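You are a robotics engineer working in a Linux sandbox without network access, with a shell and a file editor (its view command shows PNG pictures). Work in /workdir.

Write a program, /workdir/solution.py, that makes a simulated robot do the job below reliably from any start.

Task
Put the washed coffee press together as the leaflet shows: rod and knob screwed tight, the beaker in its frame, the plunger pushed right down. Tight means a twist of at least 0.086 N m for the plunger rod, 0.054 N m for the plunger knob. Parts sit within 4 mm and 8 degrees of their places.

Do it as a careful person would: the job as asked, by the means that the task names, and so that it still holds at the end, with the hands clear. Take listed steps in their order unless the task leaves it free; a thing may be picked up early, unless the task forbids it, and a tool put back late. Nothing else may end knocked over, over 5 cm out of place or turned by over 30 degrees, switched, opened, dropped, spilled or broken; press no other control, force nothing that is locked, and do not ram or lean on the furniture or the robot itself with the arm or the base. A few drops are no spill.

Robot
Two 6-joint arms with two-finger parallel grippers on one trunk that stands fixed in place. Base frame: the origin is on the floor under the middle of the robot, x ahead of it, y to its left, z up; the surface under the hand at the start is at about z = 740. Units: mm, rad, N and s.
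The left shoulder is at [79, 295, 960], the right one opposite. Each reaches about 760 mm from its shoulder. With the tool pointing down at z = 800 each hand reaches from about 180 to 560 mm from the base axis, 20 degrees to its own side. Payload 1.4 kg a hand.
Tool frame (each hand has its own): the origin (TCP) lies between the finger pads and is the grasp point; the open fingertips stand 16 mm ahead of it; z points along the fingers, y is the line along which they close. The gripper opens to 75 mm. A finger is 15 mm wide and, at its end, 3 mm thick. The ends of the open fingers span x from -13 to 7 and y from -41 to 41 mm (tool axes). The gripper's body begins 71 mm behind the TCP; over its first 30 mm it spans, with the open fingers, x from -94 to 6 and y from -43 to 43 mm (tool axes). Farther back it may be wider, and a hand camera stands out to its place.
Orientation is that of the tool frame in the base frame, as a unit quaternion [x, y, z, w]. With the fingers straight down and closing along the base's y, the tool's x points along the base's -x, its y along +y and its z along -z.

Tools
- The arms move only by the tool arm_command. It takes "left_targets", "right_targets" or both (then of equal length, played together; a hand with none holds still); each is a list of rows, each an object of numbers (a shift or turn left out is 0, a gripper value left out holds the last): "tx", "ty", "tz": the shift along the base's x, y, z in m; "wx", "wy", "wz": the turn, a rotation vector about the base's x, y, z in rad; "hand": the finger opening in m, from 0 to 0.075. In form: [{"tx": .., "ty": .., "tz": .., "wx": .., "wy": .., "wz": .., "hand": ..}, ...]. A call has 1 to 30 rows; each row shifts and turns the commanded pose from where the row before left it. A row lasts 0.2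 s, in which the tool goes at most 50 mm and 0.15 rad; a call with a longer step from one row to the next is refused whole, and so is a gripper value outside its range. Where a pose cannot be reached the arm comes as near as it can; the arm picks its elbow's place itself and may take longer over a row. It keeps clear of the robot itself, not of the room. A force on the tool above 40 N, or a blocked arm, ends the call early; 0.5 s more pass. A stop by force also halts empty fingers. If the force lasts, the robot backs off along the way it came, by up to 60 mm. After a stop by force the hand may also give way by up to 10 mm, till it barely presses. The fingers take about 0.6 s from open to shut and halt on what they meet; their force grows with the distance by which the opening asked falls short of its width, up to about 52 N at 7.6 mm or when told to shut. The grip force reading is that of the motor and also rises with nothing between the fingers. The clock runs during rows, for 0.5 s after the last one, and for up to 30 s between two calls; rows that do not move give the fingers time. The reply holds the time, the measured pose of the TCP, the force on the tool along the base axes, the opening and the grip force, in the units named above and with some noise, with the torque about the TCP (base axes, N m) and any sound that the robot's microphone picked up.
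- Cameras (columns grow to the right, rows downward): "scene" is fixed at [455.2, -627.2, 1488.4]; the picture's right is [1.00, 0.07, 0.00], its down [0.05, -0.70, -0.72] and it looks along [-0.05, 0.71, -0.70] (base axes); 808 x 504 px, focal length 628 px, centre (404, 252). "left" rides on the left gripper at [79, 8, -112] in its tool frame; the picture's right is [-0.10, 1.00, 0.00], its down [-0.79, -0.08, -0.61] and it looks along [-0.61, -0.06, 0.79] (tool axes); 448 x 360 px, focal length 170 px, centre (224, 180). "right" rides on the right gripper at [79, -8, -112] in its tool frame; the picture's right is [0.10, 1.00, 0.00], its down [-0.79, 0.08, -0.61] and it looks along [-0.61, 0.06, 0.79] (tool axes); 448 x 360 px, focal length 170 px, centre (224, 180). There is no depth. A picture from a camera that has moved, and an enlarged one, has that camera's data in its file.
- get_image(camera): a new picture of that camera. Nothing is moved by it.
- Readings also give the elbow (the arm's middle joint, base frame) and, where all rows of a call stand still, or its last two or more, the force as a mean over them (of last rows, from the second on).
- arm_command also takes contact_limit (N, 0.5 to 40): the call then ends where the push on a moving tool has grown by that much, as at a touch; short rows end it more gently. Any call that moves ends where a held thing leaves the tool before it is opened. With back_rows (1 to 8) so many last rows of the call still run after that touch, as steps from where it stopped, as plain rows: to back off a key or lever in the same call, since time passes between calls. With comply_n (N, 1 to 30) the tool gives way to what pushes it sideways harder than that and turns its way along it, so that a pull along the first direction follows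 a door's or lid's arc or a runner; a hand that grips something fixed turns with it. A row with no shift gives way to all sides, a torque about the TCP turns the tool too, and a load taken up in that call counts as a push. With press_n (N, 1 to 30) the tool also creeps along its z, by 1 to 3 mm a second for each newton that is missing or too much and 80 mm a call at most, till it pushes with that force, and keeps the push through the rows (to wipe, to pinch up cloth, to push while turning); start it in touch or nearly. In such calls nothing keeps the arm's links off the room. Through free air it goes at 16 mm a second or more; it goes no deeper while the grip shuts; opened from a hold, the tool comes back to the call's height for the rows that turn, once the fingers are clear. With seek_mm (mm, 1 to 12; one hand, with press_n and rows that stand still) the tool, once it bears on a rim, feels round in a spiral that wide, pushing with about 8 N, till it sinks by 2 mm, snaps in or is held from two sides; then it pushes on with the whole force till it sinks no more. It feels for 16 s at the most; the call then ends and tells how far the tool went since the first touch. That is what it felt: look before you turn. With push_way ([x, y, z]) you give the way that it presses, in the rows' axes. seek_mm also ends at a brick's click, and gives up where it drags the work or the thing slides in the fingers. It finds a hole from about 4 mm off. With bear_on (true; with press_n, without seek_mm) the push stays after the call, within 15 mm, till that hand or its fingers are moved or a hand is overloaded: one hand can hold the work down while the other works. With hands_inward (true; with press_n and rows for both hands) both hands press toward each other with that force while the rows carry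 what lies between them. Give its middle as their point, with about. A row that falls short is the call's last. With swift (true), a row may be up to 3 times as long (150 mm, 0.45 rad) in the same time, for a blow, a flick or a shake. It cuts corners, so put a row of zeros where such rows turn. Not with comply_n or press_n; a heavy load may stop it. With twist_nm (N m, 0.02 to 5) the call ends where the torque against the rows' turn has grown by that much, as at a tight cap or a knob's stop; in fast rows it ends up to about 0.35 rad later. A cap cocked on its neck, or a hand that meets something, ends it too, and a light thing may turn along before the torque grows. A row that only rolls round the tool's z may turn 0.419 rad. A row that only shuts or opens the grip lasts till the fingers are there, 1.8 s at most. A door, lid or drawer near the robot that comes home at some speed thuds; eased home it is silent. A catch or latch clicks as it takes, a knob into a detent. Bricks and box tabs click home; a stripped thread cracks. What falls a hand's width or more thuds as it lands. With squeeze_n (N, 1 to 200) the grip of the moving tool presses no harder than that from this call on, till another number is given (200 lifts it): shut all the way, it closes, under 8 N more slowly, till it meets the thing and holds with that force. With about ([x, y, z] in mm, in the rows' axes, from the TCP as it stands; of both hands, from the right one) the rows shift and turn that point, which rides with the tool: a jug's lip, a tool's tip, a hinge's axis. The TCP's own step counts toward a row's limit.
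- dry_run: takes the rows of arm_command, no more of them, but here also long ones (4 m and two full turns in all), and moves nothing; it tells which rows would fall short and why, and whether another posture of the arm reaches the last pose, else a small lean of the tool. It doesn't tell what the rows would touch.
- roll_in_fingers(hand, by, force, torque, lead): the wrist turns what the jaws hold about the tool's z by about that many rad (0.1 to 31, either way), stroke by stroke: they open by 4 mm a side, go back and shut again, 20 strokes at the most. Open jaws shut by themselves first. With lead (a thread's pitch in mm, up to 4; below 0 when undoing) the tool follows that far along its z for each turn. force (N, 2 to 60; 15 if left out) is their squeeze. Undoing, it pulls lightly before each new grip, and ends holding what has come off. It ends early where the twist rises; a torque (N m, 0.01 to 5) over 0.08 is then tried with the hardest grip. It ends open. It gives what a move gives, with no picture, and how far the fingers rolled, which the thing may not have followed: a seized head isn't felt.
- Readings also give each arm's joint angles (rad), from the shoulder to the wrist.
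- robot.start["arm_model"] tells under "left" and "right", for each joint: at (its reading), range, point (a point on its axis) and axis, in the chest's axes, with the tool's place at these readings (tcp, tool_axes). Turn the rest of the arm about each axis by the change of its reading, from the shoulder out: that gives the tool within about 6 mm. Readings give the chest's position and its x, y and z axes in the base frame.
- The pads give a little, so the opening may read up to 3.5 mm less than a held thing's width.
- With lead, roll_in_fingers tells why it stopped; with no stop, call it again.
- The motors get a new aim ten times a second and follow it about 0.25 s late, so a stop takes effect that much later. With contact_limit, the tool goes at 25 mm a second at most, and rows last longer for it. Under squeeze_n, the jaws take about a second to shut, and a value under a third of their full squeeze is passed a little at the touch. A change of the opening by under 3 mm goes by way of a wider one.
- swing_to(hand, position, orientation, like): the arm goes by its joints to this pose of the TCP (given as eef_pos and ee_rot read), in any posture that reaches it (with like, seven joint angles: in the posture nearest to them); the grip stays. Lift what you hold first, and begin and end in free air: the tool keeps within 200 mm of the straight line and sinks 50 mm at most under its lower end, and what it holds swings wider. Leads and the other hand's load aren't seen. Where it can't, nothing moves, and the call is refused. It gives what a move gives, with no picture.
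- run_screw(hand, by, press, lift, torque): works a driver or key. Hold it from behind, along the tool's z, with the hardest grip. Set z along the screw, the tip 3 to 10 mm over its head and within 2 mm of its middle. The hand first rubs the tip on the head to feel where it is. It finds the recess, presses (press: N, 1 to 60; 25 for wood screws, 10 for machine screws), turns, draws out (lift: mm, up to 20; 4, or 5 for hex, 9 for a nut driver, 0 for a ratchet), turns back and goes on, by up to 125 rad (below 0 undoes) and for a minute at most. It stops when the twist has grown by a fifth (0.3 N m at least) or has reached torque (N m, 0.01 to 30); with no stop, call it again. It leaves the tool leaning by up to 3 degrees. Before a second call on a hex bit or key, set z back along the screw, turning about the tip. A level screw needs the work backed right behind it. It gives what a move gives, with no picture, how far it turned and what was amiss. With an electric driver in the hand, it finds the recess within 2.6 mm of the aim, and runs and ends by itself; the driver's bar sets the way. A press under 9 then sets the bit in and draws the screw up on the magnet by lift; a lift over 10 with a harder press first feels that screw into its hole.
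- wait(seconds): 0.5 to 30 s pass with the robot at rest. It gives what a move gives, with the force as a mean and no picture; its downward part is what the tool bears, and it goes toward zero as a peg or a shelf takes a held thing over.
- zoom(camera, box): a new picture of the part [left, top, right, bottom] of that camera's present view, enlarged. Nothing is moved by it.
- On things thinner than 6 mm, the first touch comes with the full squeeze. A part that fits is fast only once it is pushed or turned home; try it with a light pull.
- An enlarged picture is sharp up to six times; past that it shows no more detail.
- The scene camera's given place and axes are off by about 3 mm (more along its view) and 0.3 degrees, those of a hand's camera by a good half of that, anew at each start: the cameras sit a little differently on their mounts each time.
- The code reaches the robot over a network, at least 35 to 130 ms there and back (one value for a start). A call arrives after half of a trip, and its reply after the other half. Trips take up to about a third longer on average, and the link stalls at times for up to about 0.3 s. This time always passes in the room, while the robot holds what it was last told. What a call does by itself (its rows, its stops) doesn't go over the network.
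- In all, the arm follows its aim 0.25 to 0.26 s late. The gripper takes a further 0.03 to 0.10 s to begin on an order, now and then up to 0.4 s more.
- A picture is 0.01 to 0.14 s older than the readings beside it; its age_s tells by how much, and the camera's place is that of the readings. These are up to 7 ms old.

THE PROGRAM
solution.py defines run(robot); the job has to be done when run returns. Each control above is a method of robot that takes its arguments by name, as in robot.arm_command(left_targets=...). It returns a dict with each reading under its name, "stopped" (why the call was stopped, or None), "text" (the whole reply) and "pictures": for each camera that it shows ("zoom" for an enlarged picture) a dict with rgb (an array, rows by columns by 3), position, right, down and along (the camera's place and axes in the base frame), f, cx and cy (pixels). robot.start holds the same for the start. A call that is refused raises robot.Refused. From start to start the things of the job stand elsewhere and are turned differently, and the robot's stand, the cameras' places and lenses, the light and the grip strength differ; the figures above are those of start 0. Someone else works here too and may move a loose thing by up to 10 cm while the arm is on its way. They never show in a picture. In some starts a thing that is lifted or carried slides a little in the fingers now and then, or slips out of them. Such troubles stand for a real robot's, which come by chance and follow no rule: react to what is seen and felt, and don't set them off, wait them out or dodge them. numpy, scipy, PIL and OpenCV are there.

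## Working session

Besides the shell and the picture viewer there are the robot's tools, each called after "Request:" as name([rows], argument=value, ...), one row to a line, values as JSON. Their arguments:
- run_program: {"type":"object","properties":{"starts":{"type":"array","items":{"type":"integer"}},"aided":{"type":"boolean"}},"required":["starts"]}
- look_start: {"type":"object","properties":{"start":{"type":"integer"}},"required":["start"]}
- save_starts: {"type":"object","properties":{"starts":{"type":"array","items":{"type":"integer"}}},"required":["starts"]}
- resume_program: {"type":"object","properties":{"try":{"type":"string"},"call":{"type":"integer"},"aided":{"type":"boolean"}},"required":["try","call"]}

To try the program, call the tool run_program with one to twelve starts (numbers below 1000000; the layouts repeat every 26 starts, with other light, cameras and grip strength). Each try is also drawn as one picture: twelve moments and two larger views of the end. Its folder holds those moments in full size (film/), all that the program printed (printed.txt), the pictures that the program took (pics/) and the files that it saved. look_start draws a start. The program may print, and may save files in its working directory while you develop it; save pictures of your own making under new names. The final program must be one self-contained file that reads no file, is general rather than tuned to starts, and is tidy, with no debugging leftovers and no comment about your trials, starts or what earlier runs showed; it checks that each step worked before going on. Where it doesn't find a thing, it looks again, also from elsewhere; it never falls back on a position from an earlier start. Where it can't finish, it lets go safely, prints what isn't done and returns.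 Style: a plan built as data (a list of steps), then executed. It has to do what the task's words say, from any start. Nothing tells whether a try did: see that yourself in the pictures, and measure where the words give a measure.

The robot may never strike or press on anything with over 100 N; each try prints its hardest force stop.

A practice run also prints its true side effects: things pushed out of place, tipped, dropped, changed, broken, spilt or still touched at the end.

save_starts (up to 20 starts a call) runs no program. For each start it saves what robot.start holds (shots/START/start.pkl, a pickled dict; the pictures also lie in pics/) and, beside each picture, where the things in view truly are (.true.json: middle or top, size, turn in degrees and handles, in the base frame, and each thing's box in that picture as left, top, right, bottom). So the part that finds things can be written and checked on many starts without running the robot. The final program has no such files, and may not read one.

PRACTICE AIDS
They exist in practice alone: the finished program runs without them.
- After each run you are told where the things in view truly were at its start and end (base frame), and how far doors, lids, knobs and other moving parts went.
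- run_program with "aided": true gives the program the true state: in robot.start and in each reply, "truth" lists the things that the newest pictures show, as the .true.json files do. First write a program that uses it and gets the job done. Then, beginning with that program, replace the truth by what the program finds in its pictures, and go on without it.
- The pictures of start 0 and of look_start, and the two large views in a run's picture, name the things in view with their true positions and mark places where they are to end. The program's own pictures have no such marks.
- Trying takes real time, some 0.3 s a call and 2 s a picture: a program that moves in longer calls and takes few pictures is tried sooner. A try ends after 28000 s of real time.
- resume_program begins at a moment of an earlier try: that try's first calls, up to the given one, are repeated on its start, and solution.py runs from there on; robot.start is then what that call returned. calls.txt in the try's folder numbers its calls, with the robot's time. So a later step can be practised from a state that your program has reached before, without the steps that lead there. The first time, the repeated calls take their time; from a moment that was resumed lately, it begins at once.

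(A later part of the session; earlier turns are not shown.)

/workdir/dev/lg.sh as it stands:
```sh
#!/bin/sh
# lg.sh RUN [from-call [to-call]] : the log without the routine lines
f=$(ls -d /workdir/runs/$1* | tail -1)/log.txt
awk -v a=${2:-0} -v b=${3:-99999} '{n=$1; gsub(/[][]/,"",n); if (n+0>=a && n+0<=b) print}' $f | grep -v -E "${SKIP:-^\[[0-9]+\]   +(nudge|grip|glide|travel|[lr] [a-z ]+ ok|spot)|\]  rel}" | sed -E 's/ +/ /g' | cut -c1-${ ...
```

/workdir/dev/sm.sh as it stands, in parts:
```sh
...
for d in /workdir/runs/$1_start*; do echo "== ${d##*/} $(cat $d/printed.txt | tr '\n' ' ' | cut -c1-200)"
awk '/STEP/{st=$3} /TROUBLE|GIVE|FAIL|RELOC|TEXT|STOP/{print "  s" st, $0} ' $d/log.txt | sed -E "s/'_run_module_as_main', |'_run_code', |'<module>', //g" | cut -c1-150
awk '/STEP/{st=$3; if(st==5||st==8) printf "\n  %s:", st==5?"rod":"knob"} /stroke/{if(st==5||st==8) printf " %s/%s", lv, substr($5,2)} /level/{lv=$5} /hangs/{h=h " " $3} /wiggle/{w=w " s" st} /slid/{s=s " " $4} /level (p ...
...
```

Request:
run_program(starts=[185,194,192,182,142,133,183,188], aided=true)

```text
start 185: the program ran to its end; ended at 927 s after 505 calls; force stops 0; side effects: press knob is still touched; picture: runs/049_start185/film.png
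truly, at the start (base frame, mm): cross plate middle [355.0, 7.0, 749.0], turned 165.0 degrees; mesh disc middle [407.0, 212.0, 759.0], turned -90.0 degrees; spring plate middle [502.0, 212.0, 760.0], turned -90.0 degrees; press lid middle [285.0, -102.0, 759.0], turned 25.0 degrees; glass beaker middle [564.0, -132.0, 799.0], turned -16.0 degrees; press frame middle [478.0, 22.0, 793.0], turned -114.0 degrees; plunger rod middle [582.0, 213.0, 822.0], turned -180.0 degrees; plunger knob middle [435.0, -187.0, 752.0], turned -163.0 degrees; drying board middle [487.0, 212.0, 749.0], turned -90.0 degrees; pizza box lid flap middle [435.0, 377.0, 741.0], turned to 0.0 degrees (shut 90.0, open 0.0); pizza box right lid wing middle [326.0, 487.0, 741.0], turned to 0.0 degrees (shut 90.0, open 0.0); tea towel middle [386.0, -407.0, 757.0]; pizza box lid middle [435.0, 491.0, 741.0], turned to 0.0 degrees (shut 90.0, open 0.0); pizza box left lid wing middle [544.0, 487.0, 741.0], turned to 0.0 degrees (shut 90.0, open 0.0)
truly, at the end (base frame, mm): cross plate middle [540.0, -143.0, 838.0], turned -60.0 degrees; mesh disc middle [540.0, -143.0, 831.0], turned 41.0 degrees; spring plate middle [540.0, -143.0, 834.0], turned 12.0 degrees; press lid middle [543.0, -142.0, 870.0], turned 132.0 degrees; glass beaker middle [540.0, -143.0, 799.0], turned -18.0 degrees; press frame middle [478.0, 22.0, 793.0], turned -114.0 degrees; plunger rod middle [548.0, -139.0, 910.0], turned -105.0 degrees; plunger knob middle [558.0, -134.0, 988.0], turned -5.0 degrees; leaflet middle [775.0, 10.0, 873.0], turned -89.0 degrees; drying board middle [487.0, 212.0, 749.0], turned -90.0 degrees; yellow napkin middle [627.0, -411.0, 755.0]; tea towel middle [386.0, -407.0, 757.0]
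truly, parts that move: pizza box lid flap turns from 90 (shut) to 0 (open) degrees: 0 at the start, 0 to 0 on the way, 0 at the end; pizza box right lid wing turns from 90 (shut) to 0 (open) degrees: 0 at the start, 0 to 0 on the way, 0 at the end; pizza box lid turns from 90 (shut) to 0 (open) degrees: 0 at the start, 0 to 0 on the way, 0 at the end; pizza box left lid wing turns from 90 (shut) to 0 (open) degrees: 0 at the start, 0 to 0 on the way, 0 at the end; pizza box right back ear turns from 90 (shut) to 0 (open) degrees: 0 at the start, 0 to 0 on the way, 0 at the end; pizza box back wall turns from 90 (shut) to 0 (open) degrees: -0 at the start, -0 to -0 on the way, -0 at the end; pizza box left back ear turns from 90 (shut) to 0 (open) degrees: 0 at the start, 0 to 0 on the way, 0 at the end
[505] Trouble('lost sight of the plunger')

start 194: the program ran to its end; ended at 961 s after 521 calls; force stops 0; side effects: press knob is still touched; picture: runs/049_start194/film.png
truly, at the start (base frame, mm): cross plate middle [445.0, -4.0, 749.0], turned -100.0 degrees; mesh disc middle [401.0, 264.0, 759.0], turned -95.0 degrees; spring plate middle [495.0, 255.0, 760.0], turned -95.0 degrees; press lid middle [372.0, 103.0, 759.0], turned 150.0 degrees; glass beaker middle [612.0, -94.0, 799.0], turned 126.0 degrees; press frame middle [521.0, 106.0, 793.0], turned -169.0 degrees; plunger rod middle [575.0, 248.0, 822.0], turned 175.0 degrees; plunger knob middle [331.0, -139.0, 752.0], turned -130.0 degrees; drying board middle [481.0, 257.0, 749.0], turned -95.0 degrees; pizza box lid flap middle [485.0, 427.0, 741.0], turned to 0.0 degrees (shut 90.0, open 0.0); tea towel middle [436.0, -357.0, 757.0]; pizza box right lid wing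 middle [376.0, 537.0, 741.0], turned to 0.0 degrees (shut 90.0, open 0.0)
truly, at the end (base frame, mm): cross plate middle [576.0, -101.0, 784.0], turned 62.0 degrees; mesh disc middle [576.0, -101.0, 778.0], turned 32.0 degrees; spring plate middle [575.0, -101.0, 781.0], turned 25.0 degrees; press lid middle [579.0, -102.0, 866.0], turned 110.0 degrees; glass beaker middle [577.0, -102.0, 799.0], turned 136.0 degrees; press frame middle [521.0, 106.0, 793.0], turned -169.0 degrees; plunger rod middle [579.0, -102.0, 857.0], turned -79.0 degrees; plunger knob middle [582.0, -103.0, 935.0], turned -145.0 degrees; leaflet middle [798.0, 103.0, 873.0], turned -83.0 degrees; yellow napkin middle [677.0, -361.0, 755.0]; tea towel middle [436.0, -357.0, 757.0]; drying board middle [480.0, 257.0, 749.0], turned -95.0 degrees
truly, parts that move: pizza box lid flap turns from 90 (shut) to 0 (open) degrees: 0 at the start, 0 to 0 on the way, 0 at the end; pizza box right lid wing turns from 90 (shut) to 0 (open) degrees: 0 at the start, 0 to 0 on the way, 0 at the end; pizza box lid turns from 90 (shut) to 0 (open) degrees: 0 at the start, 0 to 0 on the way, 0 at the end; pizza box left lid wing turns from 90 (shut) to 0 (open) degrees: 0 at the start, 0 to 0 on the way, 0 at the end; pizza box right back ear turns from 90 (shut) to 0 (open) degrees: 0 at the start, 0 to 0 on the way, 0 at the end; pizza box back wall turns from 90 (shut) to 0 (open) degrees: -0 at the start, -0 to -0 on the way, -0 at the end; pizza box left back ear turns from 90 (shut) to 0 (open) degrees: 0 at the start, 0 to 0 on the way, 0 at the end
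[521] Trouble('lost sight of the plunger')

start 192: the program ran to its end; ended at 903 s after 529 calls; force stops 0; side effects: press knob is still touched; picture: runs/049_start192/film.png
truly, at the start (base frame, mm): cross plate middle [556.0, 246.0, 749.0], turned 25.0 degrees; mesh disc middle [425.0, 117.0, 759.0], turned -94.0 degrees; spring plate middle [520.0, 110.0, 760.0], turned -94.0 degrees; press lid middle [425.0, -80.0, 759.0], turned 85.0 degrees; glass beaker middle [538.0, -144.0, 799.0], turned -66.0 degrees; press frame middle [556.0, -23.0, 793.0], turned -19.0 degrees; plunger rod middle [599.0, 104.0, 822.0], turned 176.0 degrees; plunger knob middle [383.0, -177.0, 752.0], turned 96.0 degrees; tea towel middle [487.0, -407.0, 757.0]; drying board middle [505.0, 111.0, 749.0], turned -94.0 degrees; pizza box lid flap middle [535.0, 378.0, 741.0], turned to 0.0 degrees (shut 90.0, open 0.0); pizza box right lid wing middle [426.0, 488.0, 741.0], turned to 0.0 degrees (shut 90.0, open 0.0)
truly, at the end (base frame, mm): cross plate middle [536.0, -139.0, 881.0], turned 174.0 degrees; mesh disc middle [535.0, -139.0, 874.0], turned 86.0 degrees; spring plate middle [536.0, -139.0, 877.0], turned 65.0 degrees; press lid middle [536.0, -140.0, 903.0], turned 69.0 degrees; glass beaker middle [538.0, -144.0, 799.0], turned -66.0 degrees; press frame middle [556.0, -23.0, 793.0], turned -19.0 degrees; plunger rod middle [536.0, -140.0, 953.0], turned -21.0 degrees; plunger knob middle [537.0, -141.0, 1032.0], turned 97.0 degrees; drying board middle [505.0, 111.0, 749.0], turned -94.0 degrees; tea towel middle [487.0, -407.0, 757.0]; leaflet middle [817.0, 120.0, 873.0], turned -86.0 degrees; yellow napkin middle [727.0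, -411.0, 755.0]
truly, parts that move: pizza box lid flap turns from 90 (shut) to 0 (open) degrees: 0 at the start, 0 to 0 on the way, 0 at the end; pizza box right lid wing turns from 90 (shut) to 0 (open) degrees: 0 at the start, 0 to 0 on the way, 0 at the end; pizza box lid turns from 90 (shut) to 0 (open) degrees: 0 at the start, 0 to 0 on the way, 0 at the end; pizza box right back ear turns from 90 (shut) to 0 (open) degrees: 0 at the start, 0 to 0 on the way, 0 at the end; pizza box left lid wing turns from 90 (shut) to 0 (open) degrees: 0 at the start, 0 to 0 on the way, 0 at the end; pizza box back wall turns from 90 (shut) to 0 (open) degrees: -0 at the start, -0 to -0 on the way, -0 at the end

start 182: the program ran to its end; ended at 966 s after 557 calls; force stops 0; side effects: press knob is still touched; picture: runs/049_start182/film.png
truly, at the start (base frame, mm): cross plate middle [410.0, -49.0, 749.0], turned -40.0 degrees; mesh disc middle [283.0, 26.0, 759.0], turned -48.0 degrees; spring plate middle [354.0, 90.0, 760.0], turned -48.0 degrees; press lid middle [450.0, -192.0, 759.0], turned 143.0 degrees; glass beaker middle [654.0, 23.0, 799.0], turned 171.0 degrees; press frame middle [494.0, 72.0, 793.0], turned 39.0 degrees; plunger rod middle [413.0, 143.0, 822.0], turned -138.0 degrees; plunger knob middle [494.0, -112.0, 752.0], turned 78.0 degrees; drying board middle [343.0, 80.0, 749.0], turned -48.0 degrees; pizza box lid flap middle [182.0, 292.0, 741.0], turned to 0.0 degrees (shut 90.0, open 0.0); leaflet middle [549.0, 326.0, 873.0], turned -49.0 degrees; pizza box lid middle [101.0, 372.0, 741.0], turned to 0.0 degrees (shut 90.0, open 0.0); pizza box left lid wing middle [181.0, 447.0, 741.0], turned to 0.0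 degrees (shut 90.0, open 0.0)
truly, at the end (base frame, mm): cross plate middle [653.0, 19.0, 883.0], turned -141.0 degrees; mesh disc middle [653.0, 19.0, 876.0], turned -169.0 degrees; spring plate middle [652.0, 19.0, 879.0], turned -152.0 degrees; press lid middle [652.0, 19.0, 905.0], turned -144.0 degrees; glass beaker middle [654.0, 23.0, 799.0], turned 171.0 degrees; press frame middle [494.0, 72.0, 793.0], turned 39.0 degrees; plunger rod middle [652.0, 18.0, 955.0], turned 80.0 degrees; plunger knob middle [651.0, 17.0, 1034.0], turned 144.0 degrees; tea towel middle [702.0, -297.0, 757.0]; leaflet middle [549.0, 326.0, 873.0], turned -49.0 degrees; yellow napkin middle [875.0, -130.0, 755.0]; drying board middle [343.0, 80.0, 749.0], turned -48.0 degrees
truly, parts that move: pizza box lid flap turns from 90 (shut) to 0 (open) degrees: 0 at the start, 0 to 0 on the way, 0 at the end; pizza box lid turns from 90 (shut) to 0 (open) degrees: 0 at the start, 0 to 0 on the way, 0 at the end; pizza box left lid wing turns from 90 (shut) to 0 (open) degrees: 0 at the start, 0 to 0 on the way, 0 at the end

start 142: the program ran to its end; ended at 988 s after 524 calls; force stops 0; side effects: press knob is still touched; picture: runs/049_start142/film.png
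truly, at the start (base frame, mm): cross plate middle [445.0, -4.0, 749.0], turned -100.0 degrees; mesh disc middle [401.0, 264.0, 759.0], turned -95.0 degrees; spring plate middle [495.0, 255.0, 760.0], turned -95.0 degrees; press lid middle [372.0, 103.0, 759.0], turned 150.0 degrees; glass beaker middle [612.0, -94.0, 799.0], turned 126.0 degrees; press frame middle [521.0, 106.0, 793.0], turned -169.0 degrees; plunger rod middle [575.0, 248.0, 822.0], turned 175.0 degrees; plunger knob middle [331.0, -139.0, 752.0], turned -130.0 degrees; drying board middle [481.0, 257.0, 749.0], turned -95.0 degrees; pizza box lid flap middle [485.0, 427.0, 741.0], turned to 0.0 degrees (shut 90.0, open 0.0); pizza box right lid wing middle [376.0, 537.0, 741.0], turned to 0.0 degrees (shut 90.0, open 0.0); tea towel middle [436.0, -357.0, 757.0]; pizza box lid middle [485.0, 541.0, 741.0], turned to 0.0 degrees (shut 90.0, open 0.0)
truly, at the end (base frame, mm): cross plate middle [610.0, -93.0, 879.0], turned -105.0 degrees; mesh disc middle [610.0, -93.0, 872.0], turned -134.0 degrees; spring plate middle [611.0, -92.0, 875.0], turned -143.0 degrees; press lid middle [611.0, -93.0, 901.0], turned 121.0 degrees; glass beaker middle [612.0, -94.0, 799.0], turned 126.0 degrees; press frame middle [521.0, 106.0, 793.0], turned -169.0 degrees; plunger rod middle [611.0, -93.0, 951.0], turned 116.0 degrees; plunger knob middle [612.0, -92.0, 1030.0], turned -156.0 degrees; leaflet middle [798.0, 103.0, 873.0], turned -83.0 degrees; drying board middle [481.0, 256.0, 749.0], turned -95.0 degrees; yellow napkin middle [677.0, -361.0, 755.0]; tea towel middle [436.0, -357.0, 757.0]
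truly, parts that move: pizza box lid flap turns from 90 (shut) to 0 (open) degrees: 0 at the start, 0 to 0 on the way, 0 at the end; pizza box right lid wing turns from 90 (shut) to 0 (open) degrees: 0 at the start, 0 to 0 on the way, 0 at the end; pizza box lid turns from 90 (shut) to 0 (open) degrees: 0 at the start, 0 to 0 on the way, 0 at the end; pizza box left lid wing turns from 90 (shut) to 0 (open) degrees: 0 at the start, 0 to 0 on the way, 0 at the end; pizza box right back ear turns from 90 (shut) to 0 (open) degrees: 0 at the start, 0 to 0 on the way, 0 at the end; pizza box back wall turns from 90 (shut) to 0 (open) degrees: -0 at the start, -0 to -0 on the way, -0 at the end; pizza box left back ear turns from 90 (shut) to 0 (open) degrees: 0 at the start, 0 to 0 on the way, 0 at the end

start 133: the program ran to its end; ended at 922 s after 505 calls; force stops 0; side effects: none; picture: runs/049_start133/film.png
truly, at the start (base frame, mm): cross plate middle [355.0, 7.0, 749.0], turned 165.0 degrees; mesh disc middle [407.0, 212.0, 759.0], turned -90.0 degrees; spring plate middle [502.0, 212.0, 760.0], turned -90.0 degrees; press lid middle [285.0, -102.0, 759.0], turned 25.0 degrees; glass beaker middle [564.0, -132.0, 799.0], turned -16.0 degrees; press frame middle [478.0, 22.0, 793.0], turned -114.0 degrees; plunger rod middle [582.0, 213.0, 822.0], turned -180.0 degrees; plunger knob middle [435.0, -187.0, 752.0], turned -163.0 degrees; drying board middle [487.0, 212.0, 749.0], turned -90.0 degrees; pizza box lid flap middle [435.0, 377.0, 741.0], turned to 0.0 degrees (shut 90.0, open 0.0); tea towel middle [386.0, -407.0, 757.0]; pizza box right lid wing middle [326.0, 487.0, 741.0], turned to 0.0 degrees (shut 90.0, open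 0.0)
truly, at the end (base frame, mm): cross plate middle [347.0, -1.0, 749.0], turned -7.0 degrees; mesh disc middle [348.0, 0.0, 743.0], turned 94.0 degrees; spring plate middle [348.0, -1.0, 745.0], turned 63.0 degrees; press lid middle [347.0, -1.0, 771.0], turned 55.0 degrees; glass beaker middle [564.0, -132.0, 799.0], turned -16.0 degrees; press frame middle [478.0, 22.0, 793.0], turned -114.0 degrees; plunger rod middle [347.0, -1.0, 821.0], turned -48.0 degrees; plunger knob middle [397.0, -81.0, 752.0], turned 150.0 degrees; tea towel middle [386.0, -407.0, 757.0]; pizza box lid flap middle [435.0, 377.0, 741.0], turned to 0.0 degrees (shut 90.0, open 0.0); pizza box right lid wing middle [326.0, 487.0, 741.0], turned to 0.0 degrees (shut 90.0, open 0.0); drying board middle [487.0, 212.0, 749.0], turned -90.0 degrees; pizza box lid middle [435.0, 491.0, 741.0], turned to 0.0 degrees (shut 90.0, open 0.0); pizza box right back ear middle [318.0, 610.0, 741.0], turned to 0.0 degrees (shut 90.0, open 0.0); pizza box left lid wing middle [544.0, 487.0, 741.0], turned to 0.0 degrees (shut 90.0, open 0.0)
truly, parts that move: pizza box lid flap turns from 90 (shut) to 0 (open) degrees: 0 at the start, 0 to 0 on the way, 0 at the end; pizza box right lid wing turns from 90 (shut) to 0 (open) degrees: 0 at the start, 0 to 0 on the way, 0 at the end; pizza box lid turns from 90 (shut) to 0 (open) degrees: 0 at the start, 0 to 0 on the way, 0 at the end; pizza box right back ear turns from 90 (shut) to 0 (open) degrees: 0 at the start, 0 to 0 on the way, 0 at the end; pizza box left lid wing turns from 90 (shut) to 0 (open) degrees: 0 at the start, 0 to 0 on the way, 0 at the end; pizza box back wall turns from 90 (shut) to 0 (open) degrees: -0 at the start, -0 to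 -0 on the way, -0 at the end; pizza box left back ear turns from 90 (shut) to 0 (open) degrees: 0 at the start, 0 to 0 on the way, 0 at the end
[495] step 7 no way to bring the knob to its place

start 183: the program ran to its end; ended at 997 s after 591 calls; force stops 0; side effects: press knob is still touched; picture: runs/049_start183/film.png
truly, at the start (base frame, mm): cross plate middle [303.0, 5.0, 749.0], turned 61.0 degrees; mesh disc middle [422.0, 92.0, 759.0], turned -83.0 degrees; spring plate middle [516.0, 103.0, 760.0], turned -83.0 degrees; press lid middle [408.0, -59.0, 759.0], turned -107.0 degrees; glass beaker middle [474.0, -204.0, 799.0], turned 8.0 degrees; press frame middle [516.0, -47.0, 793.0], turned 87.0 degrees; plunger rod middle [596.0, 112.0, 822.0], turned -173.0 degrees; plunger knob middle [331.0, -159.0, 752.0], turned -51.0 degrees; drying board middle [501.0, 101.0, 749.0], turned -83.0 degrees; pizza box lid flap middle [485.0, 377.0, 741.0], turned to 0.0 degrees (shut 90.0, open 0.0); pizza box right lid wing middle [376.0, 487.0, 741.0], turned to 0.0 degrees (shut 90.0, open 0.0); tea towel middle [436.0, -407.0, 757.0]
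truly, at the end (base frame, mm): cross plate middle [469.0, -203.0, 874.0], turned -150.0 degrees; mesh disc middle [468.0, -204.0, 868.0], turned 52.0 degrees; spring plate middle [469.0, -204.0, 871.0], turned 11.0 degrees; press lid middle [469.0, -204.0, 897.0], turned -139.0 degrees; glass beaker middle [473.0, -204.0, 799.0], turned 8.0 degrees; press frame middle [516.0, -47.0, 793.0], turned 87.0 degrees; plunger rod middle [471.0, -204.0, 947.0], turned -78.0 degrees; plunger knob middle [474.0, -205.0, 1025.0], turned -100.0 degrees; drying board middle [502.0, 101.0, 749.0], turned -83.0 degrees; tea towel middle [436.0, -407.0, 757.0]; yellow napkin middle [677.0, -411.0, 755.0]; leaflet middle [787.0, 1.0, 873.0], turned -79.0 degrees
truly, parts that move: pizza box lid flap turns from 90 (shut) to 0 (open) degrees: 0 at the start, 0 to 0 on the way, 0 at the end; pizza box right lid wing turns from 90 (shut) to 0 (open) degrees: 0 at the start, 0 to 0 on the way, 0 at the end; pizza box lid turns from 90 (shut) to 0 (open) degrees: 0 at the start, 0 to 0 on the way, 0 at the end; pizza box right back ear turns from 90 (shut) to 0 (open) degrees: 0 at the start, 0 to 0 on the way, 0 at the end; pizza box left lid wing turns from 90 (shut) to 0 (open) degrees: 0 at the start, 0 to 0 on the way, 0 at the end

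start 188: the program ran to its end; ended at 1070 s after 589 calls; force stops 0; side effects: press knob is still touched; picture: runs/049_start188/film.png
truly, at the start (base frame, mm): cross plate middle [387.0, -87.0, 749.0], turned -26.0 degrees; mesh disc middle [342.0, 64.0, 759.0], turned -84.0 degrees; spring plate middle [436.0, 74.0, 760.0], turned -84.0 degrees; press lid middle [346.0, -229.0, 759.0], turned 143.0 degrees; glass beaker middle [492.0, -310.0, 799.0], turned 55.0 degrees; press frame middle [485.0, -119.0, 793.0], turned -88.0 degrees; plunger rod middle [516.0, 81.0, 822.0], turned -174.0 degrees; plunger knob middle [344.0, -322.0, 752.0], turned 110.0 degrees; drying board middle [421.0, 72.0, 749.0], turned -84.0 degrees; pizza box lid flap middle [435.0, 228.0, 741.0], turned to 0.0 degrees (shut 90.0, open 0.0); pizza box right lid wing middle [326.0, 338.0, 741.0], turned to 0.0 degrees (shut 90.0, open 0.0); pizza box lid middle [435.0, 341.0, 741.0], turned to 0.0 degrees (shut 90.0, open 0.0)
truly, at the end (base frame, mm): cross plate middle [470.0, -311.0, 879.0], turned 87.0 degrees; mesh disc middle [469.0, -311.0, 872.0], turned 69.0 degrees; spring plate middle [469.0, -311.0, 875.0], turned -25.0 degrees; press lid middle [471.0, -311.0, 901.0], turned 69.0 degrees; glass beaker middle [492.0, -311.0, 799.0], turned 57.0 degrees; press frame middle [485.0, -119.0, 793.0], turned -88.0 degrees; plunger rod middle [473.0, -311.0, 951.0], turned -113.0 degrees; plunger knob middle [477.0, -311.0, 1029.0], turned 100.0 degrees; drying board middle [421.0, 72.0, 749.0], turned -84.0 degrees; leaflet middle [745.0, -46.0, 873.0], turned -106.0 degrees; tea towel middle [387.0, -557.0, 757.0]; yellow napkin middle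 [627.0, -561.0, 755.0]
truly, parts that move: pizza box lid flap turns from 90 (shut) to 0 (open) degrees: 0 at the start, 0 to 0 on the way, 0 at the end; pizza box right lid wing turns from 90 (shut) to 0 (open) degrees: 0 at the start, 0 to 0 on the way, 0 at the end; pizza box lid turns from 90 (shut) to 0 (open) degrees: 0 at the start, 0 to 0 on the way, 0 at the end; pizza box left lid wing turns from 90 (shut) to 0 (open) degrees: 0 at the start, 0 to 0 on the way, 0 at the end; pizza box right back ear turns from 90 (shut) to 0 (open) degrees: 0 at the start, 0 to 0 on the way, 0 at the end; pizza box back wall turns from 90 (shut) to 0 (open) degrees: -0 at the start, -0 to -0 on the way, -0 at the end; pizza box right side turns from 90 (shut) to 0 (open) degrees: 0 at the start, 0 to 0 on the way, 0 at the end; pizza box left back ear turns from 90 (shut) to 0 (open) degrees: 0 at the start, 0 to 0 on the way, 0 at the end
```

```bash
cd /workdir; for s in 185 194 192 182 142 183 188; do echo == $s $(grep "grasp plunger" runs/049_start$s/log.txt | cut -d' ' -f4-6); grep TRUE runs/049_start$s/log.txt | sed -E 's/^\[[0-9]+\] TRUE //; s/ +/ /g; s/\[ /[/g; s/\. / /g; s/\.\]/]/g; s/ lid \[[^]]*\]//; s/ wrist.*//' | cut -c1-130; done
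```

```text
== 185 right tilt 0.90
aligned cross [1 1 12.8] True knob [4 3 172.8] beaker [564 -132 799] est [2.2 0.8 13.6] F -0.1
dipped cross [-1 0 -7.2] True knob [7 4 152.8] beaker [564 -132 799] est [-0.7 -0.1 -7.1] F -3.1
rest cross [-1 0 -7.2] True knob [7 4 152.8] beaker [564 -132 799] est [0 0 -6] F -1.6
lifted cross [-1 1 9.8] True knob [3 1 168.8] beaker [564 -132 799] est [0.5 0.8 9.9] F -2.5
aligned cross [1 1 10.8] True knob [5 1 170.8] beaker [564 -132 799] est [1.8 0.9 12.1] F -2.3
dipped cross [-1 0 -8.2] True knob [7 2 150.8] beaker [564 -132 799] est [-1.4 0.3 -8 ] F -1.4
rest cross [-1 0 -8.2] True knob [7 2 150.8] beaker [564 -132 799] est [0 0 -7.2] F 0.4
lifted cross [-3 1 9.8] True knob [1 2 169.8] beaker [564 -132 799] est [-1.6 1.3 10.5] F 0.4
aligned cross [1 0 8.8] True knob [4 1 168.8] beaker [564 -132 799] est [1.9 0.5 10.2] F -1.6
dipped cross [0 0 -2.2] True knob [6 2 157.8] beaker [564 -132 799] est [0.2 0.2 -1.9] F -2.7
push3 cross [0 0 -2.2] True knob [6 2 156.8] beaker [564 -132 799] est [-0.8 -0.1 -2.2] F 0.3
push5 cross [0 0 -2.2] True knob [6 2 156.8] beaker [564 -132 799] est [-1.3 -0.2 -2.8] F 3.4
push7 cross [0 -1 -3.2] True knob [6 2 156.8] beaker [564 -132 799] est [-1.8 -0.6 -3.5] F 6.9
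push9 cross [-1 0 -30.2] True knob [18 9 127.8] beaker [540 -144 799] est [-24 -10.8 -26.5] F 1.5
== 194 right tilt 1.10
aligned cross [2 2 12.8] True knob [0 2 172.8] beaker [612 -94 799] est [1.9 0 12.5] F -1.3
dipped cross [0 1 -3.2] True knob [2 3 156.8] beaker [612 -94 799] est [0.1 -0.8 -3.1] F -1.1
push3 cross [-4 0 -12.2] True knob [1 2 147.8] beaker [609 -95 801] est [-7.3 -4.5 -10.4] F -0.3
rest cross [-3 -1 -12.2] True knob [2 2 147.8] beaker [608 -95 801] est [0 0 -10.3] F -0.6
lifted cross [-8 -3 8.8] True knob [-5 -2 168.8] beaker [612 -94 799] est [0.2 -1.1 8.6] F -1.2
aligned cross [2 2 11.8] True knob [4 3 171.8] beaker [612 -94 799] est [1.6 1 11.2] F -2.5
dipped cross [0 1 -7.2] True knob [6 3 152.8] beaker [612 -94 799] est [-0.6 -0.2 -7.3] F -2.0
rest cross [0 1 -7.2] True knob [6 3 152.8] beaker [612 -94 799] est [0 0 -7.3] F -1.1
lifted cross [0 1 8.8] True knob [4 3 168.8] beaker [612 -94 799] est [0.8 -0.1 9.1] F -0.1
aligned cross [1 3 9.8] True knob [5 3 169.8] beaker [612 -94 799] est [1.4 0.8 9.7] F -2.3
dipped cross [0 2 -2.2] True knob [7 4 156.8] beaker [612 -94 799] est [1 -0.1 -3 ] F 1.0
push3 cross [0 2 -2.2] True knob [7 4 156.8] beaker [612 -94 799] est [0.3 -0.9 -3.8] F 2.5
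push5 cross [0 2 -2.2] True knob [7 4 156.8] beaker [612 -94 799] est [-0.4 -1 -4.9] F 2.9
push7 cross [0 2 -3.2] True knob [7 4 156.8] beaker [612 -94 799] est [-1.4 -0.5 -5.8] F 4.0
push9 cross [0 3 -4.2] True knob [7 4 155.8] beaker [611 -93 800] est [-3.2 1.1 -6.9] F 6.2
push12 cross [-1 1 -83.2] True knob [5 -1 76.8] beaker [577 -102 799] est [-74.9 -28.3 -76.9] F 1.2
== 192 right tilt 0.70
aligned cross [1 2 9.8] True knob [4 2 169.8] beaker [538 -144 799] est [1.2 1 8.6] F -5.9
dipped cross [-1 1 -2.2] True knob [6 2 157.8] beaker [538 -144 799] est [-1.1 1.5 -3.4] F 0.4
push3 cross [-1 2 -2.2] True knob [6 2 157.8] beaker [538 -144 799] est [-1.7 1.5 -3.6] F 1.1
push5 cross [-1 2 -2.2] True knob [6 2 157.8] beaker [538 -144 799] est [-2.5 1.6 -4.2] F 6.3
push7 cross [-1 2 -2.2] True knob [6 2 157.8] beaker [538 -144 799] est [-2.9 1.5 -4.5] F 3.9
push9 cross [0 3 -3.2] True knob [6 2 156.8] beaker [538 -143 800] est [-2.7 2.5 -5.2] F 8.0
push12 cross [-1 5 -3.2] True knob [6 3 155.8] beaker [538 -142 800] est [-3.2 4.7 -6.2] F 12.4
rest cross [-1 4 -3.2] True knob [6 2 155.8] beaker [538 -141 800] est [0.3 1.9 -3.2] F 4.4
lifted cross [-1 4 14.8] True knob [2 3 174.8] beaker [538 -144 799] est [-0.1 -0.8 14.2] F 0.5
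aligned cross [1 3 15.8] True knob [3 3 175.8] beaker [538 -144 799] est [2.3 1.3 14.4] F -3.3
dipped cross [0 3 -0.2] True knob [6 4 159.8] beaker [538 -144 799] est [1.1 1.4 -1.5] F -0.1
push3 cross [0 3 -0.2] True knob [6 4 159.8] beaker [538 -144 799] est [0.6 1.4 -1.7] F 2.9
push5 cross [0 3 -0.2] True knob [6 4 159.8] beaker [538 -144 799] est [0.2 1.4 -1.9] F 2.9
push7 cross [0 3 -0.2] True knob [6 4 159.8] beaker [538 -144 799] est [-0.2 1.3 -2.3] F 2.2
push9 cross [0 3 -0.2] True knob [6 4 159.8] beaker [538 -144 799] est [-0.8 1.1 -2.8] F 8.1
push12 cross [0 3 -0.2] True knob [6 4 159.8] beaker [538 -144 799] est [-1.5 0.7 -3.6] F 9.8
rest cross [0 3 -0.2] True knob [6 4 159.8] beaker [538 -144 799] est [1 0.8 -0.6] F -5.3
lifted cross [-1 6 14.8] True knob [1 4 174.8] beaker [538 -144 799] est [0.2 1.2 14.8] F -0.5
aligned cross [2 2 15.8] True knob [2 2 175.8] beaker [538 -144 799] est [2.5 0.2 15 ] F -0.3
dipped cross [-1 1 -2.2] True knob [5 3 157.8] beaker [538 -144 799] est [0.3 -0.9 -2.7] F -2.5
push3 cross [-1 1 -2.2] True knob [5 3 157.8] beaker [538 -144 799] est [-0.7 -1.2 -2.9] F -2.5
push5 cross [-1 1 -2.2] True knob [5 3 157.8] beaker [538 -144 799] est [-1.4 -1.7 -3.5] F 2.9
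push7 cross [-1 1 -2.2] True knob [4 3 157.8] beaker [538 -144 799] est [-1.9 -1.2 -4.1] F 2.9
push9 cross [-1 1 -2.2] True knob [4 3 157.8] beaker [538 -144 799] est [-2.3 -1.8 -4.6] F 3.0
push12 cross [-2 2 -2.2] True knob [4 3 157.8] beaker [538 -144 799] est [-3 -1.7 -5 ] F 6.6
rest cross [-1 2 -1.2] True knob [5 3 157.8] beaker [538 -144 799] est [-0.5 -1 -2.8] F -4.2
lifted cross [-2 5 13.8] True knob [-1 3 173.8] beaker [538 -144 799] est [-0.6 1.6 13.1] F -1.5
== 182 left tilt 1.25
aligned cross [0 -6 17.8] True knob [0 -4 177.8] beaker [654 23 799] est [1.6 -1.5 13.8] F -1.3
dipped cross [-2 -5 -0.2] True knob [2 -5 159.8] beaker [654 23 799] est [-0.6 0.6 -4.5] F -1.7
push3 cross [-2 -5 -0.2] True knob [2 -5 159.8] beaker [654 23 799] est [-1.5 0.2 -5.7] F 2.0
push5 cross [-1 -4 -0.2] True knob [2 -4 159.8] beaker [654 22 799] est [-1.6 0.6 -6.6] F 5.4
push7 cross [-1 -4 -0.2] True knob [2 -4 159.8] beaker [654 22 799] est [-2.3 0.3 -8 ] F 4.9
rest cross [-1 -5 -0.2] True knob [2 -5 159.8] beaker [654 23 799] est [0.8 0.6 -3.7] F -2.8
lifted cross [-1 -4 12.8] True knob [-2 -4 172.8] beaker [654 23 799] est [1 1.5 9.6] F -0.5
aligned cross [-1 -6 13.8] True knob [-2 -6 173.8] beaker [654 23 799] est [1 -0.9 9.4] F -3.1
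dipped cross [-2 -6 -0.2] True knob [0 -7 159.8] beaker [654 23 799] est [0 1.3 -4.7] F -2.1
push3 cross [-2 -6 -0.2] True knob [0 -7 159.8] beaker [654 23 799] est [-0.7 1.4 -5.8] F 0.7
push5 cross [-2 -6 -0.2] True knob [0 -7 159.8] beaker [654 23 799] est [-1.1 1.3 -6.7] F 5.1
push7 cross [-2 -5 -0.2] True knob [0 -6 159.8] beaker [654 22 799] est [-1.8 1.8 -8.1] F 4.3
rest cross [-2 -6 -0.2] True knob [0 -7 159.8] beaker [654 23 799] est [0.6 0.3 -3.5] F -1.5
lifted cross [-1 -5 14.8] True knob [-3 -6 174.8] beaker [654 23 799] est [1.8 1 11.4] F -0.4
aligned cross [-1 -6 14.8] True knob [-3 -7 174.8] beaker [654 23 799] est [1 -1.1 10.3] F -1.3
dipped cross [-3 -5 -0.2] True knob [-2 -7 159.8] beaker [654 23 799] est [-0.6 1.1 -4.8] F -2.8
push3 cross [-3 -5 -0.2] True knob [-2 -7 159.8] beaker [654 23 799] est [-1.4 0.8 -5.6] F 2.1
push5 cross [-2 -4 -0.2] True knob [-2 -6 159.8] beaker [654 22 799] est [-1.8 0.8 -6.5] F 5.0
push7 cross [-2 -5 -0.2] True knob [-2 -6 159.8] beaker [654 22 799] est [-2.7 1.1 -8.3] F 4.2
rest cross [-2 -6 -0.2] True knob [-2 -7 159.8] beaker [654 23 799] est [0.1 0.2 -3.3] F -0.6
lifted cross [-1 -4 15.8] True knob [-3 -6 175.8] beaker [654 23 799] est [1.7 2.1 12.6] F 0.1
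== 142 right tilt 1.10
aligned cross [1 1 9.8] True knob [3 2 169.8] beaker [612 -94 799] est [1 0.6 9.4] F -1.8
dipped cross [-1 0 -9.2] True knob [5 3 150.8] beaker [612 -94 799] est [-1.9 -0.3 -9.8] F -0.3
rest cross [-1 0 -9.2] True knob [5 3 150.8] beaker [612 -94 799] est [0 0 -8.5] F -2.4
lifted cross [0 1 10.8] True knob [3 2 170.8] beaker [612 -94 799] est [0.9 0.6 11.1] F -1.2
aligned cross [2 1 12.8] True knob [4 3 172.8] beaker [612 -94 799] est [2.5 0.7 12.1] F -2.7
dipped cross [-1 0 -12.2] True knob [7 4 147.8] beaker [612 -94 799] est [-1.1 -0.3 -12.6] F -2.0
rest cross [-1 0 -11.2] True knob [7 4 147.8] beaker [612 -94 799] est [0 0 -11.4] F -2.7
lifted cross [-1 0 9.8] True knob [3 2 169.8] beaker [612 -94 799] est [0.1 0.4 10 ] F -2.3
aligned cross [1 2 10.8] True knob [3 3 170.8] beaker [612 -94 799] est [1.1 0.8 10.8] F -1.8
dipped cross [-1 0 -13.2] True knob [7 3 146.8] beaker [612 -93 799] est [-1.4 0.1 -13.5] F -2.3
rest cross [-1 0 -13.2] True knob [7 3 146.8] beaker [612 -93 799] est [0 0 -12.8] F -4.0
lifted cross [-2 1 11.8] True knob [0 2 171.8] beaker [612 -94 799] est [-0 0.2 11.6] F -2.3
== 183 right tilt 0.55
aligned cross [2 1 8.8] True knob [6 1 168.8] beaker [474 -204 799] est [2 0.7 10.5] F -2.8
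dipped cross [0 0 -3.2] True knob [8 2 156.8] beaker [474 -204 799] est [-0.5 0.1 -2.7] F -2.5
push3 cross [0 0 -3.2] True knob [8 2 156.8] beaker [474 -204 799] est [-1.1 0.5 -2.5] F 0.4
push5 cross [0 0 -3.2] True knob [7 2 156.8] beaker [474 -204 799] est [-1.2 -0.3 -2.9] F 0.7
push7 cross [-1 -1 -3.2] True knob [7 1 156.8] beaker [474 -204 799] est [-2.5 -0.2 -3.7] F 1.5
push9 cross [-2 -2 -4.2] True knob [6 1 155.8] beaker [474 -205 800] est [-4.1 -1.8 -4.3] F 4.9
push12 cross [-5 -1 -23.2] True knob [5 1 136.8] beaker [468 -206 802] est [-20.6 -5.3 -19.7] F 2.6
rest cross [-2 -1 -21.2] True knob [5 1 138.8] beaker [470 -205 801] est [0 0 -16.2] F -2.8
lifted cross [-11 -3 5.8] True knob [-9 -14 165.8] beaker [473 -204 799] est [-4.1 -0.5 10.2] F -1.0
aligned cross [3 1 11.8] True knob [4 -5 171.8] beaker [473 -204 799] est [2.7 0.7 12.6] F -6.1
dipped cross [-1 0 -12.2] True knob [9 -4 146.8] beaker [472 -204 799] est [-2.3 -0.2 -12 ] F -3.0
rest cross [0 0 -12.2] True knob [9 -4 146.8] beaker [472 -204 799] est [0 0 -11.7] F -2.5
lifted cross [1 0 12.8] True knob [2 -2 172.8] beaker [473 -204 799] est [2.8 0 14 ] F 2.2
aligned cross [4 1 13.8] True knob [4 -2 173.8] beaker [473 -204 799] est [3.8 0.7 14.9] F -4.2
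dipped cross [0 1 -14.2] True knob [10 0 144.8] beaker [472 -205 799] est [-0.7 -2.1 -13.4] F -3.2
rest cross [0 0 -14.2] True knob [10 -1 145.8] beaker [473 -204 799] est [0 0 -13.6] F -3.5
lifted cross [-4 1 6.8] True knob [1 -1 166.8] beaker [473 -204 799] est [-2.8 0.8 8.6] F -5.3
== 188 right tilt 0.55
aligned cross [2 0 11.8] True knob [3 -1 171.8] beaker [492 -310 799] est [2.3 0.2 11.7] F 1.1
dipped cross [0 0 -4.2] True knob [7 -1 155.8] beaker [492 -310 799] est [-0.3 -0 -5.4] F -0.8
push3 cross [0 0 -4.2] True knob [7 -1 155.8] beaker [492 -310 799] est [-1.4 0.2 -5.7] F -0.1
push5 cross [-5 1 -8.2] True knob [6 -1 150.8] beaker [488 -310 801] est [-10 0.5 -8.9] F 1.1
rest cross [-4 0 -8.2] True knob [6 -1 150.8] beaker [488 -310 801] est [0 0 -6.5] F -3.3
lifted cross [-9 -3 10.8] True knob [-7 -3 170.8] beaker [492 -310 799] est [-0.2 -1.8 10.3] F -0.5
aligned cross [2 0 8.8] True knob [3 -1 168.8] beaker [492 -310 799] est [2.2 -0.1 9.3] F -0.8
dipped cross [-1 0 -14.2] True knob [9 -1 144.8] beaker [491 -310 800] est [-2.4 -0.6 -13.5] F -1.6
rest cross [0 0 -13.2] True knob [9 -1 146.8] beaker [491 -310 799] est [0 0 -12.8] F -0.2
lifted cross [-2 0 12.8] True knob [1 -1 172.8] beaker [492 -310 799] est [0.1 -0.4 12.5] F -2.1
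aligned cross [2 0 8.8] True knob [3 -1 167.8] beaker [492 -310 799] est [2 -0.5 8.8] F -0.1
dipped cross [-1 0 -3.2] True knob [5 -1 156.8] beaker [492 -310 799] est [-0.7 -0.3 -4.2] F -2.0
push3 cross [-1 0 -3.2] True knob [5 -1 156.8] beaker [492 -310 799] est [-1.2 0.3 -4.3] F -0.1
push5 cross [-1 0 -3.2] True knob [6 -1 156.8] beaker [491 -310 799] est [-2.2 0.2 -4.8] F 2.8
push7 cross [-11 0 -12.2] True knob [4 -1 146.8] beaker [481 -310 804] est [-20.5 1 -8.7] F 3.6
rest cross [-10 0 -12.2] True knob [5 -1 147.8] beaker [481 -310 804] est [0 0 -8.2] F -2.1
lifted cross [-22 0 11.8] True knob [-15 0 170.8] beaker [492 -311 799] est [-0.2 -0.3 11 ] F -2.4
```

```bash
cd /workdir; n=$(grep "STEP 7" runs/049_start133/log.txt | sed -E 's/\[([0-9]+)\].*/\1/'); SKIP='nudge|spot|  [lr] [a-z ]+ ok| NO |grip' W=150 dev/lg.sh 049_start133 $n | sed -E "s/'_run_module_as_main', |'_run_code', |'<module>', //g" | head -40; grep -E "RELOC|TROUBLE|SET DOWN" runs/049_start133/log.txt | cut -c1-100
```

```text
[346] level lid True 12.9 [349.5 9.2]
[346] STEP 7 set the knob on its thread t 649.3 09:03:19
[346] grasp knob right tilt 0.26 [ 17.5 39. 104.7 21.5 -2.2 -8.4]
[349] travel r [ 440. -179.7 814.9] miss [-0.8 -0.7 -0.5 -0.2 0.1 -0.3]
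[352] glide r miss [-0.3 -0.4 1.2 -0.2 0.3 0. ]
[354] glide r miss [ 1.2 0.3 0.8 0.3 -0.3 0. ]
[357] glide r miss [ 0.8 0.5 0.8 -0. -0. 0. ]
[359] travel r [348.6 8.3 944.7] miss [-0.3 -1.6 -6.4 -0.6 0.4 0.1]
[362] travel l [ 282. 101.2 1045.8] miss [ 0.7 1.1 1.1 -0.2 -0.5 0.2]
[364] refit knob True [ 1.5 1.3 -2.4]
[365] rel [ 1.4 4.8 33.3] lean [-8.8 8.2]
[366] glide r miss [-0.7 0.4 -0.1 -0.2 0.1 0.2]
[367] refit knob False [0. 0. 0.]
[368] rel [ 0.4 -0.9 8.9] lean [ 1.3 -1.3]
[372] refit knob False [0. 0. 0.]
[373] rel [0.5 0.8 8.9] lean [ 1.4 -2. ]
[374] glide r miss [-1.4 -0.2 2.5 0.2 -0. 0.1]
[375] refit knob False [0. 0. 0.]
[376] rel [2.1 0. 6.3] lean [ 0.8 -0.6]
[383] refit knob False [0. 0. 0.]
[384] rel [0.2 1.1 7.1] lean [-0.5 -0.4]
[386] refit knob False [0. 0. 0.]
[387] rel [0.7 0.7 7.3] lean [-0.3 -0.2]
[387] aligned 7.3
[388] descend 12.8
[392] stroke 1.4 twist 0.09
[393] glide r miss [-0.1 0.4 -1.2 0. 0. -0.1]
[395] hangs False [ 4.9 0.1 179.6]
[395] TROUBLE the knob has not caught the thread ['start_thread']
[395] RECOVER
[399] glide r miss [-0. 0.2 -0.9 -0. 0. 0. ]
[400] glide r miss [-0.6 -0.4 -1.3 0. -0. -0. ]
[400] TROUBLE the right arm cannot reach its goal ['recover', 'get_clear', 'glide']
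[403] travel l [ 310. 140. 1010.] miss [-3.1 2. -0.2 0.2 0.6 -0.2]
[407] hangs False [ -57.3 -308.1 270.9]
[408] TROUBLE no way to bring the knob to its place ['start_thread', 'present', 'carry']
[408] RECOVER
[412] glide r miss [-0.3 0. 0.4 0. 0.1 0. ]
[413] glide r miss [-0.6 0.3 1.1 0. 0.1 -0. ]
[414] glide r miss [ 0.1 -0.2 0.1 -0. 0.3 0. ]
[395] TROUBLE the knob has not caught the thread ['_run_module_as_main', '_run_code', '<module>', 's
[400] TROUBLE the right arm cannot reach its goal ['_run_module_as_main', '_run_code', '<module>', '
[408] TROUBLE no way to bring the knob to its place ['_run_module_as_main', '_run_code', '<module>',
[426] TROUBLE no way to bring the knob to its place ['_run_module_as_main', '_run_code', '<module>',
[444] TROUBLE no way to bring the knob to its place ['_run_module_as_main', '_run_code', '<module>',
[462] TROUBLE no way to bring the knob to its place ['_run_module_as_main', '_run_code', '<module>',
[480] TROUBLE no way to bring the knob to its place ['_run_module_as_main', '_run_code', '<module>',
[495] SET DOWN knob [402. -76. 740.]
```

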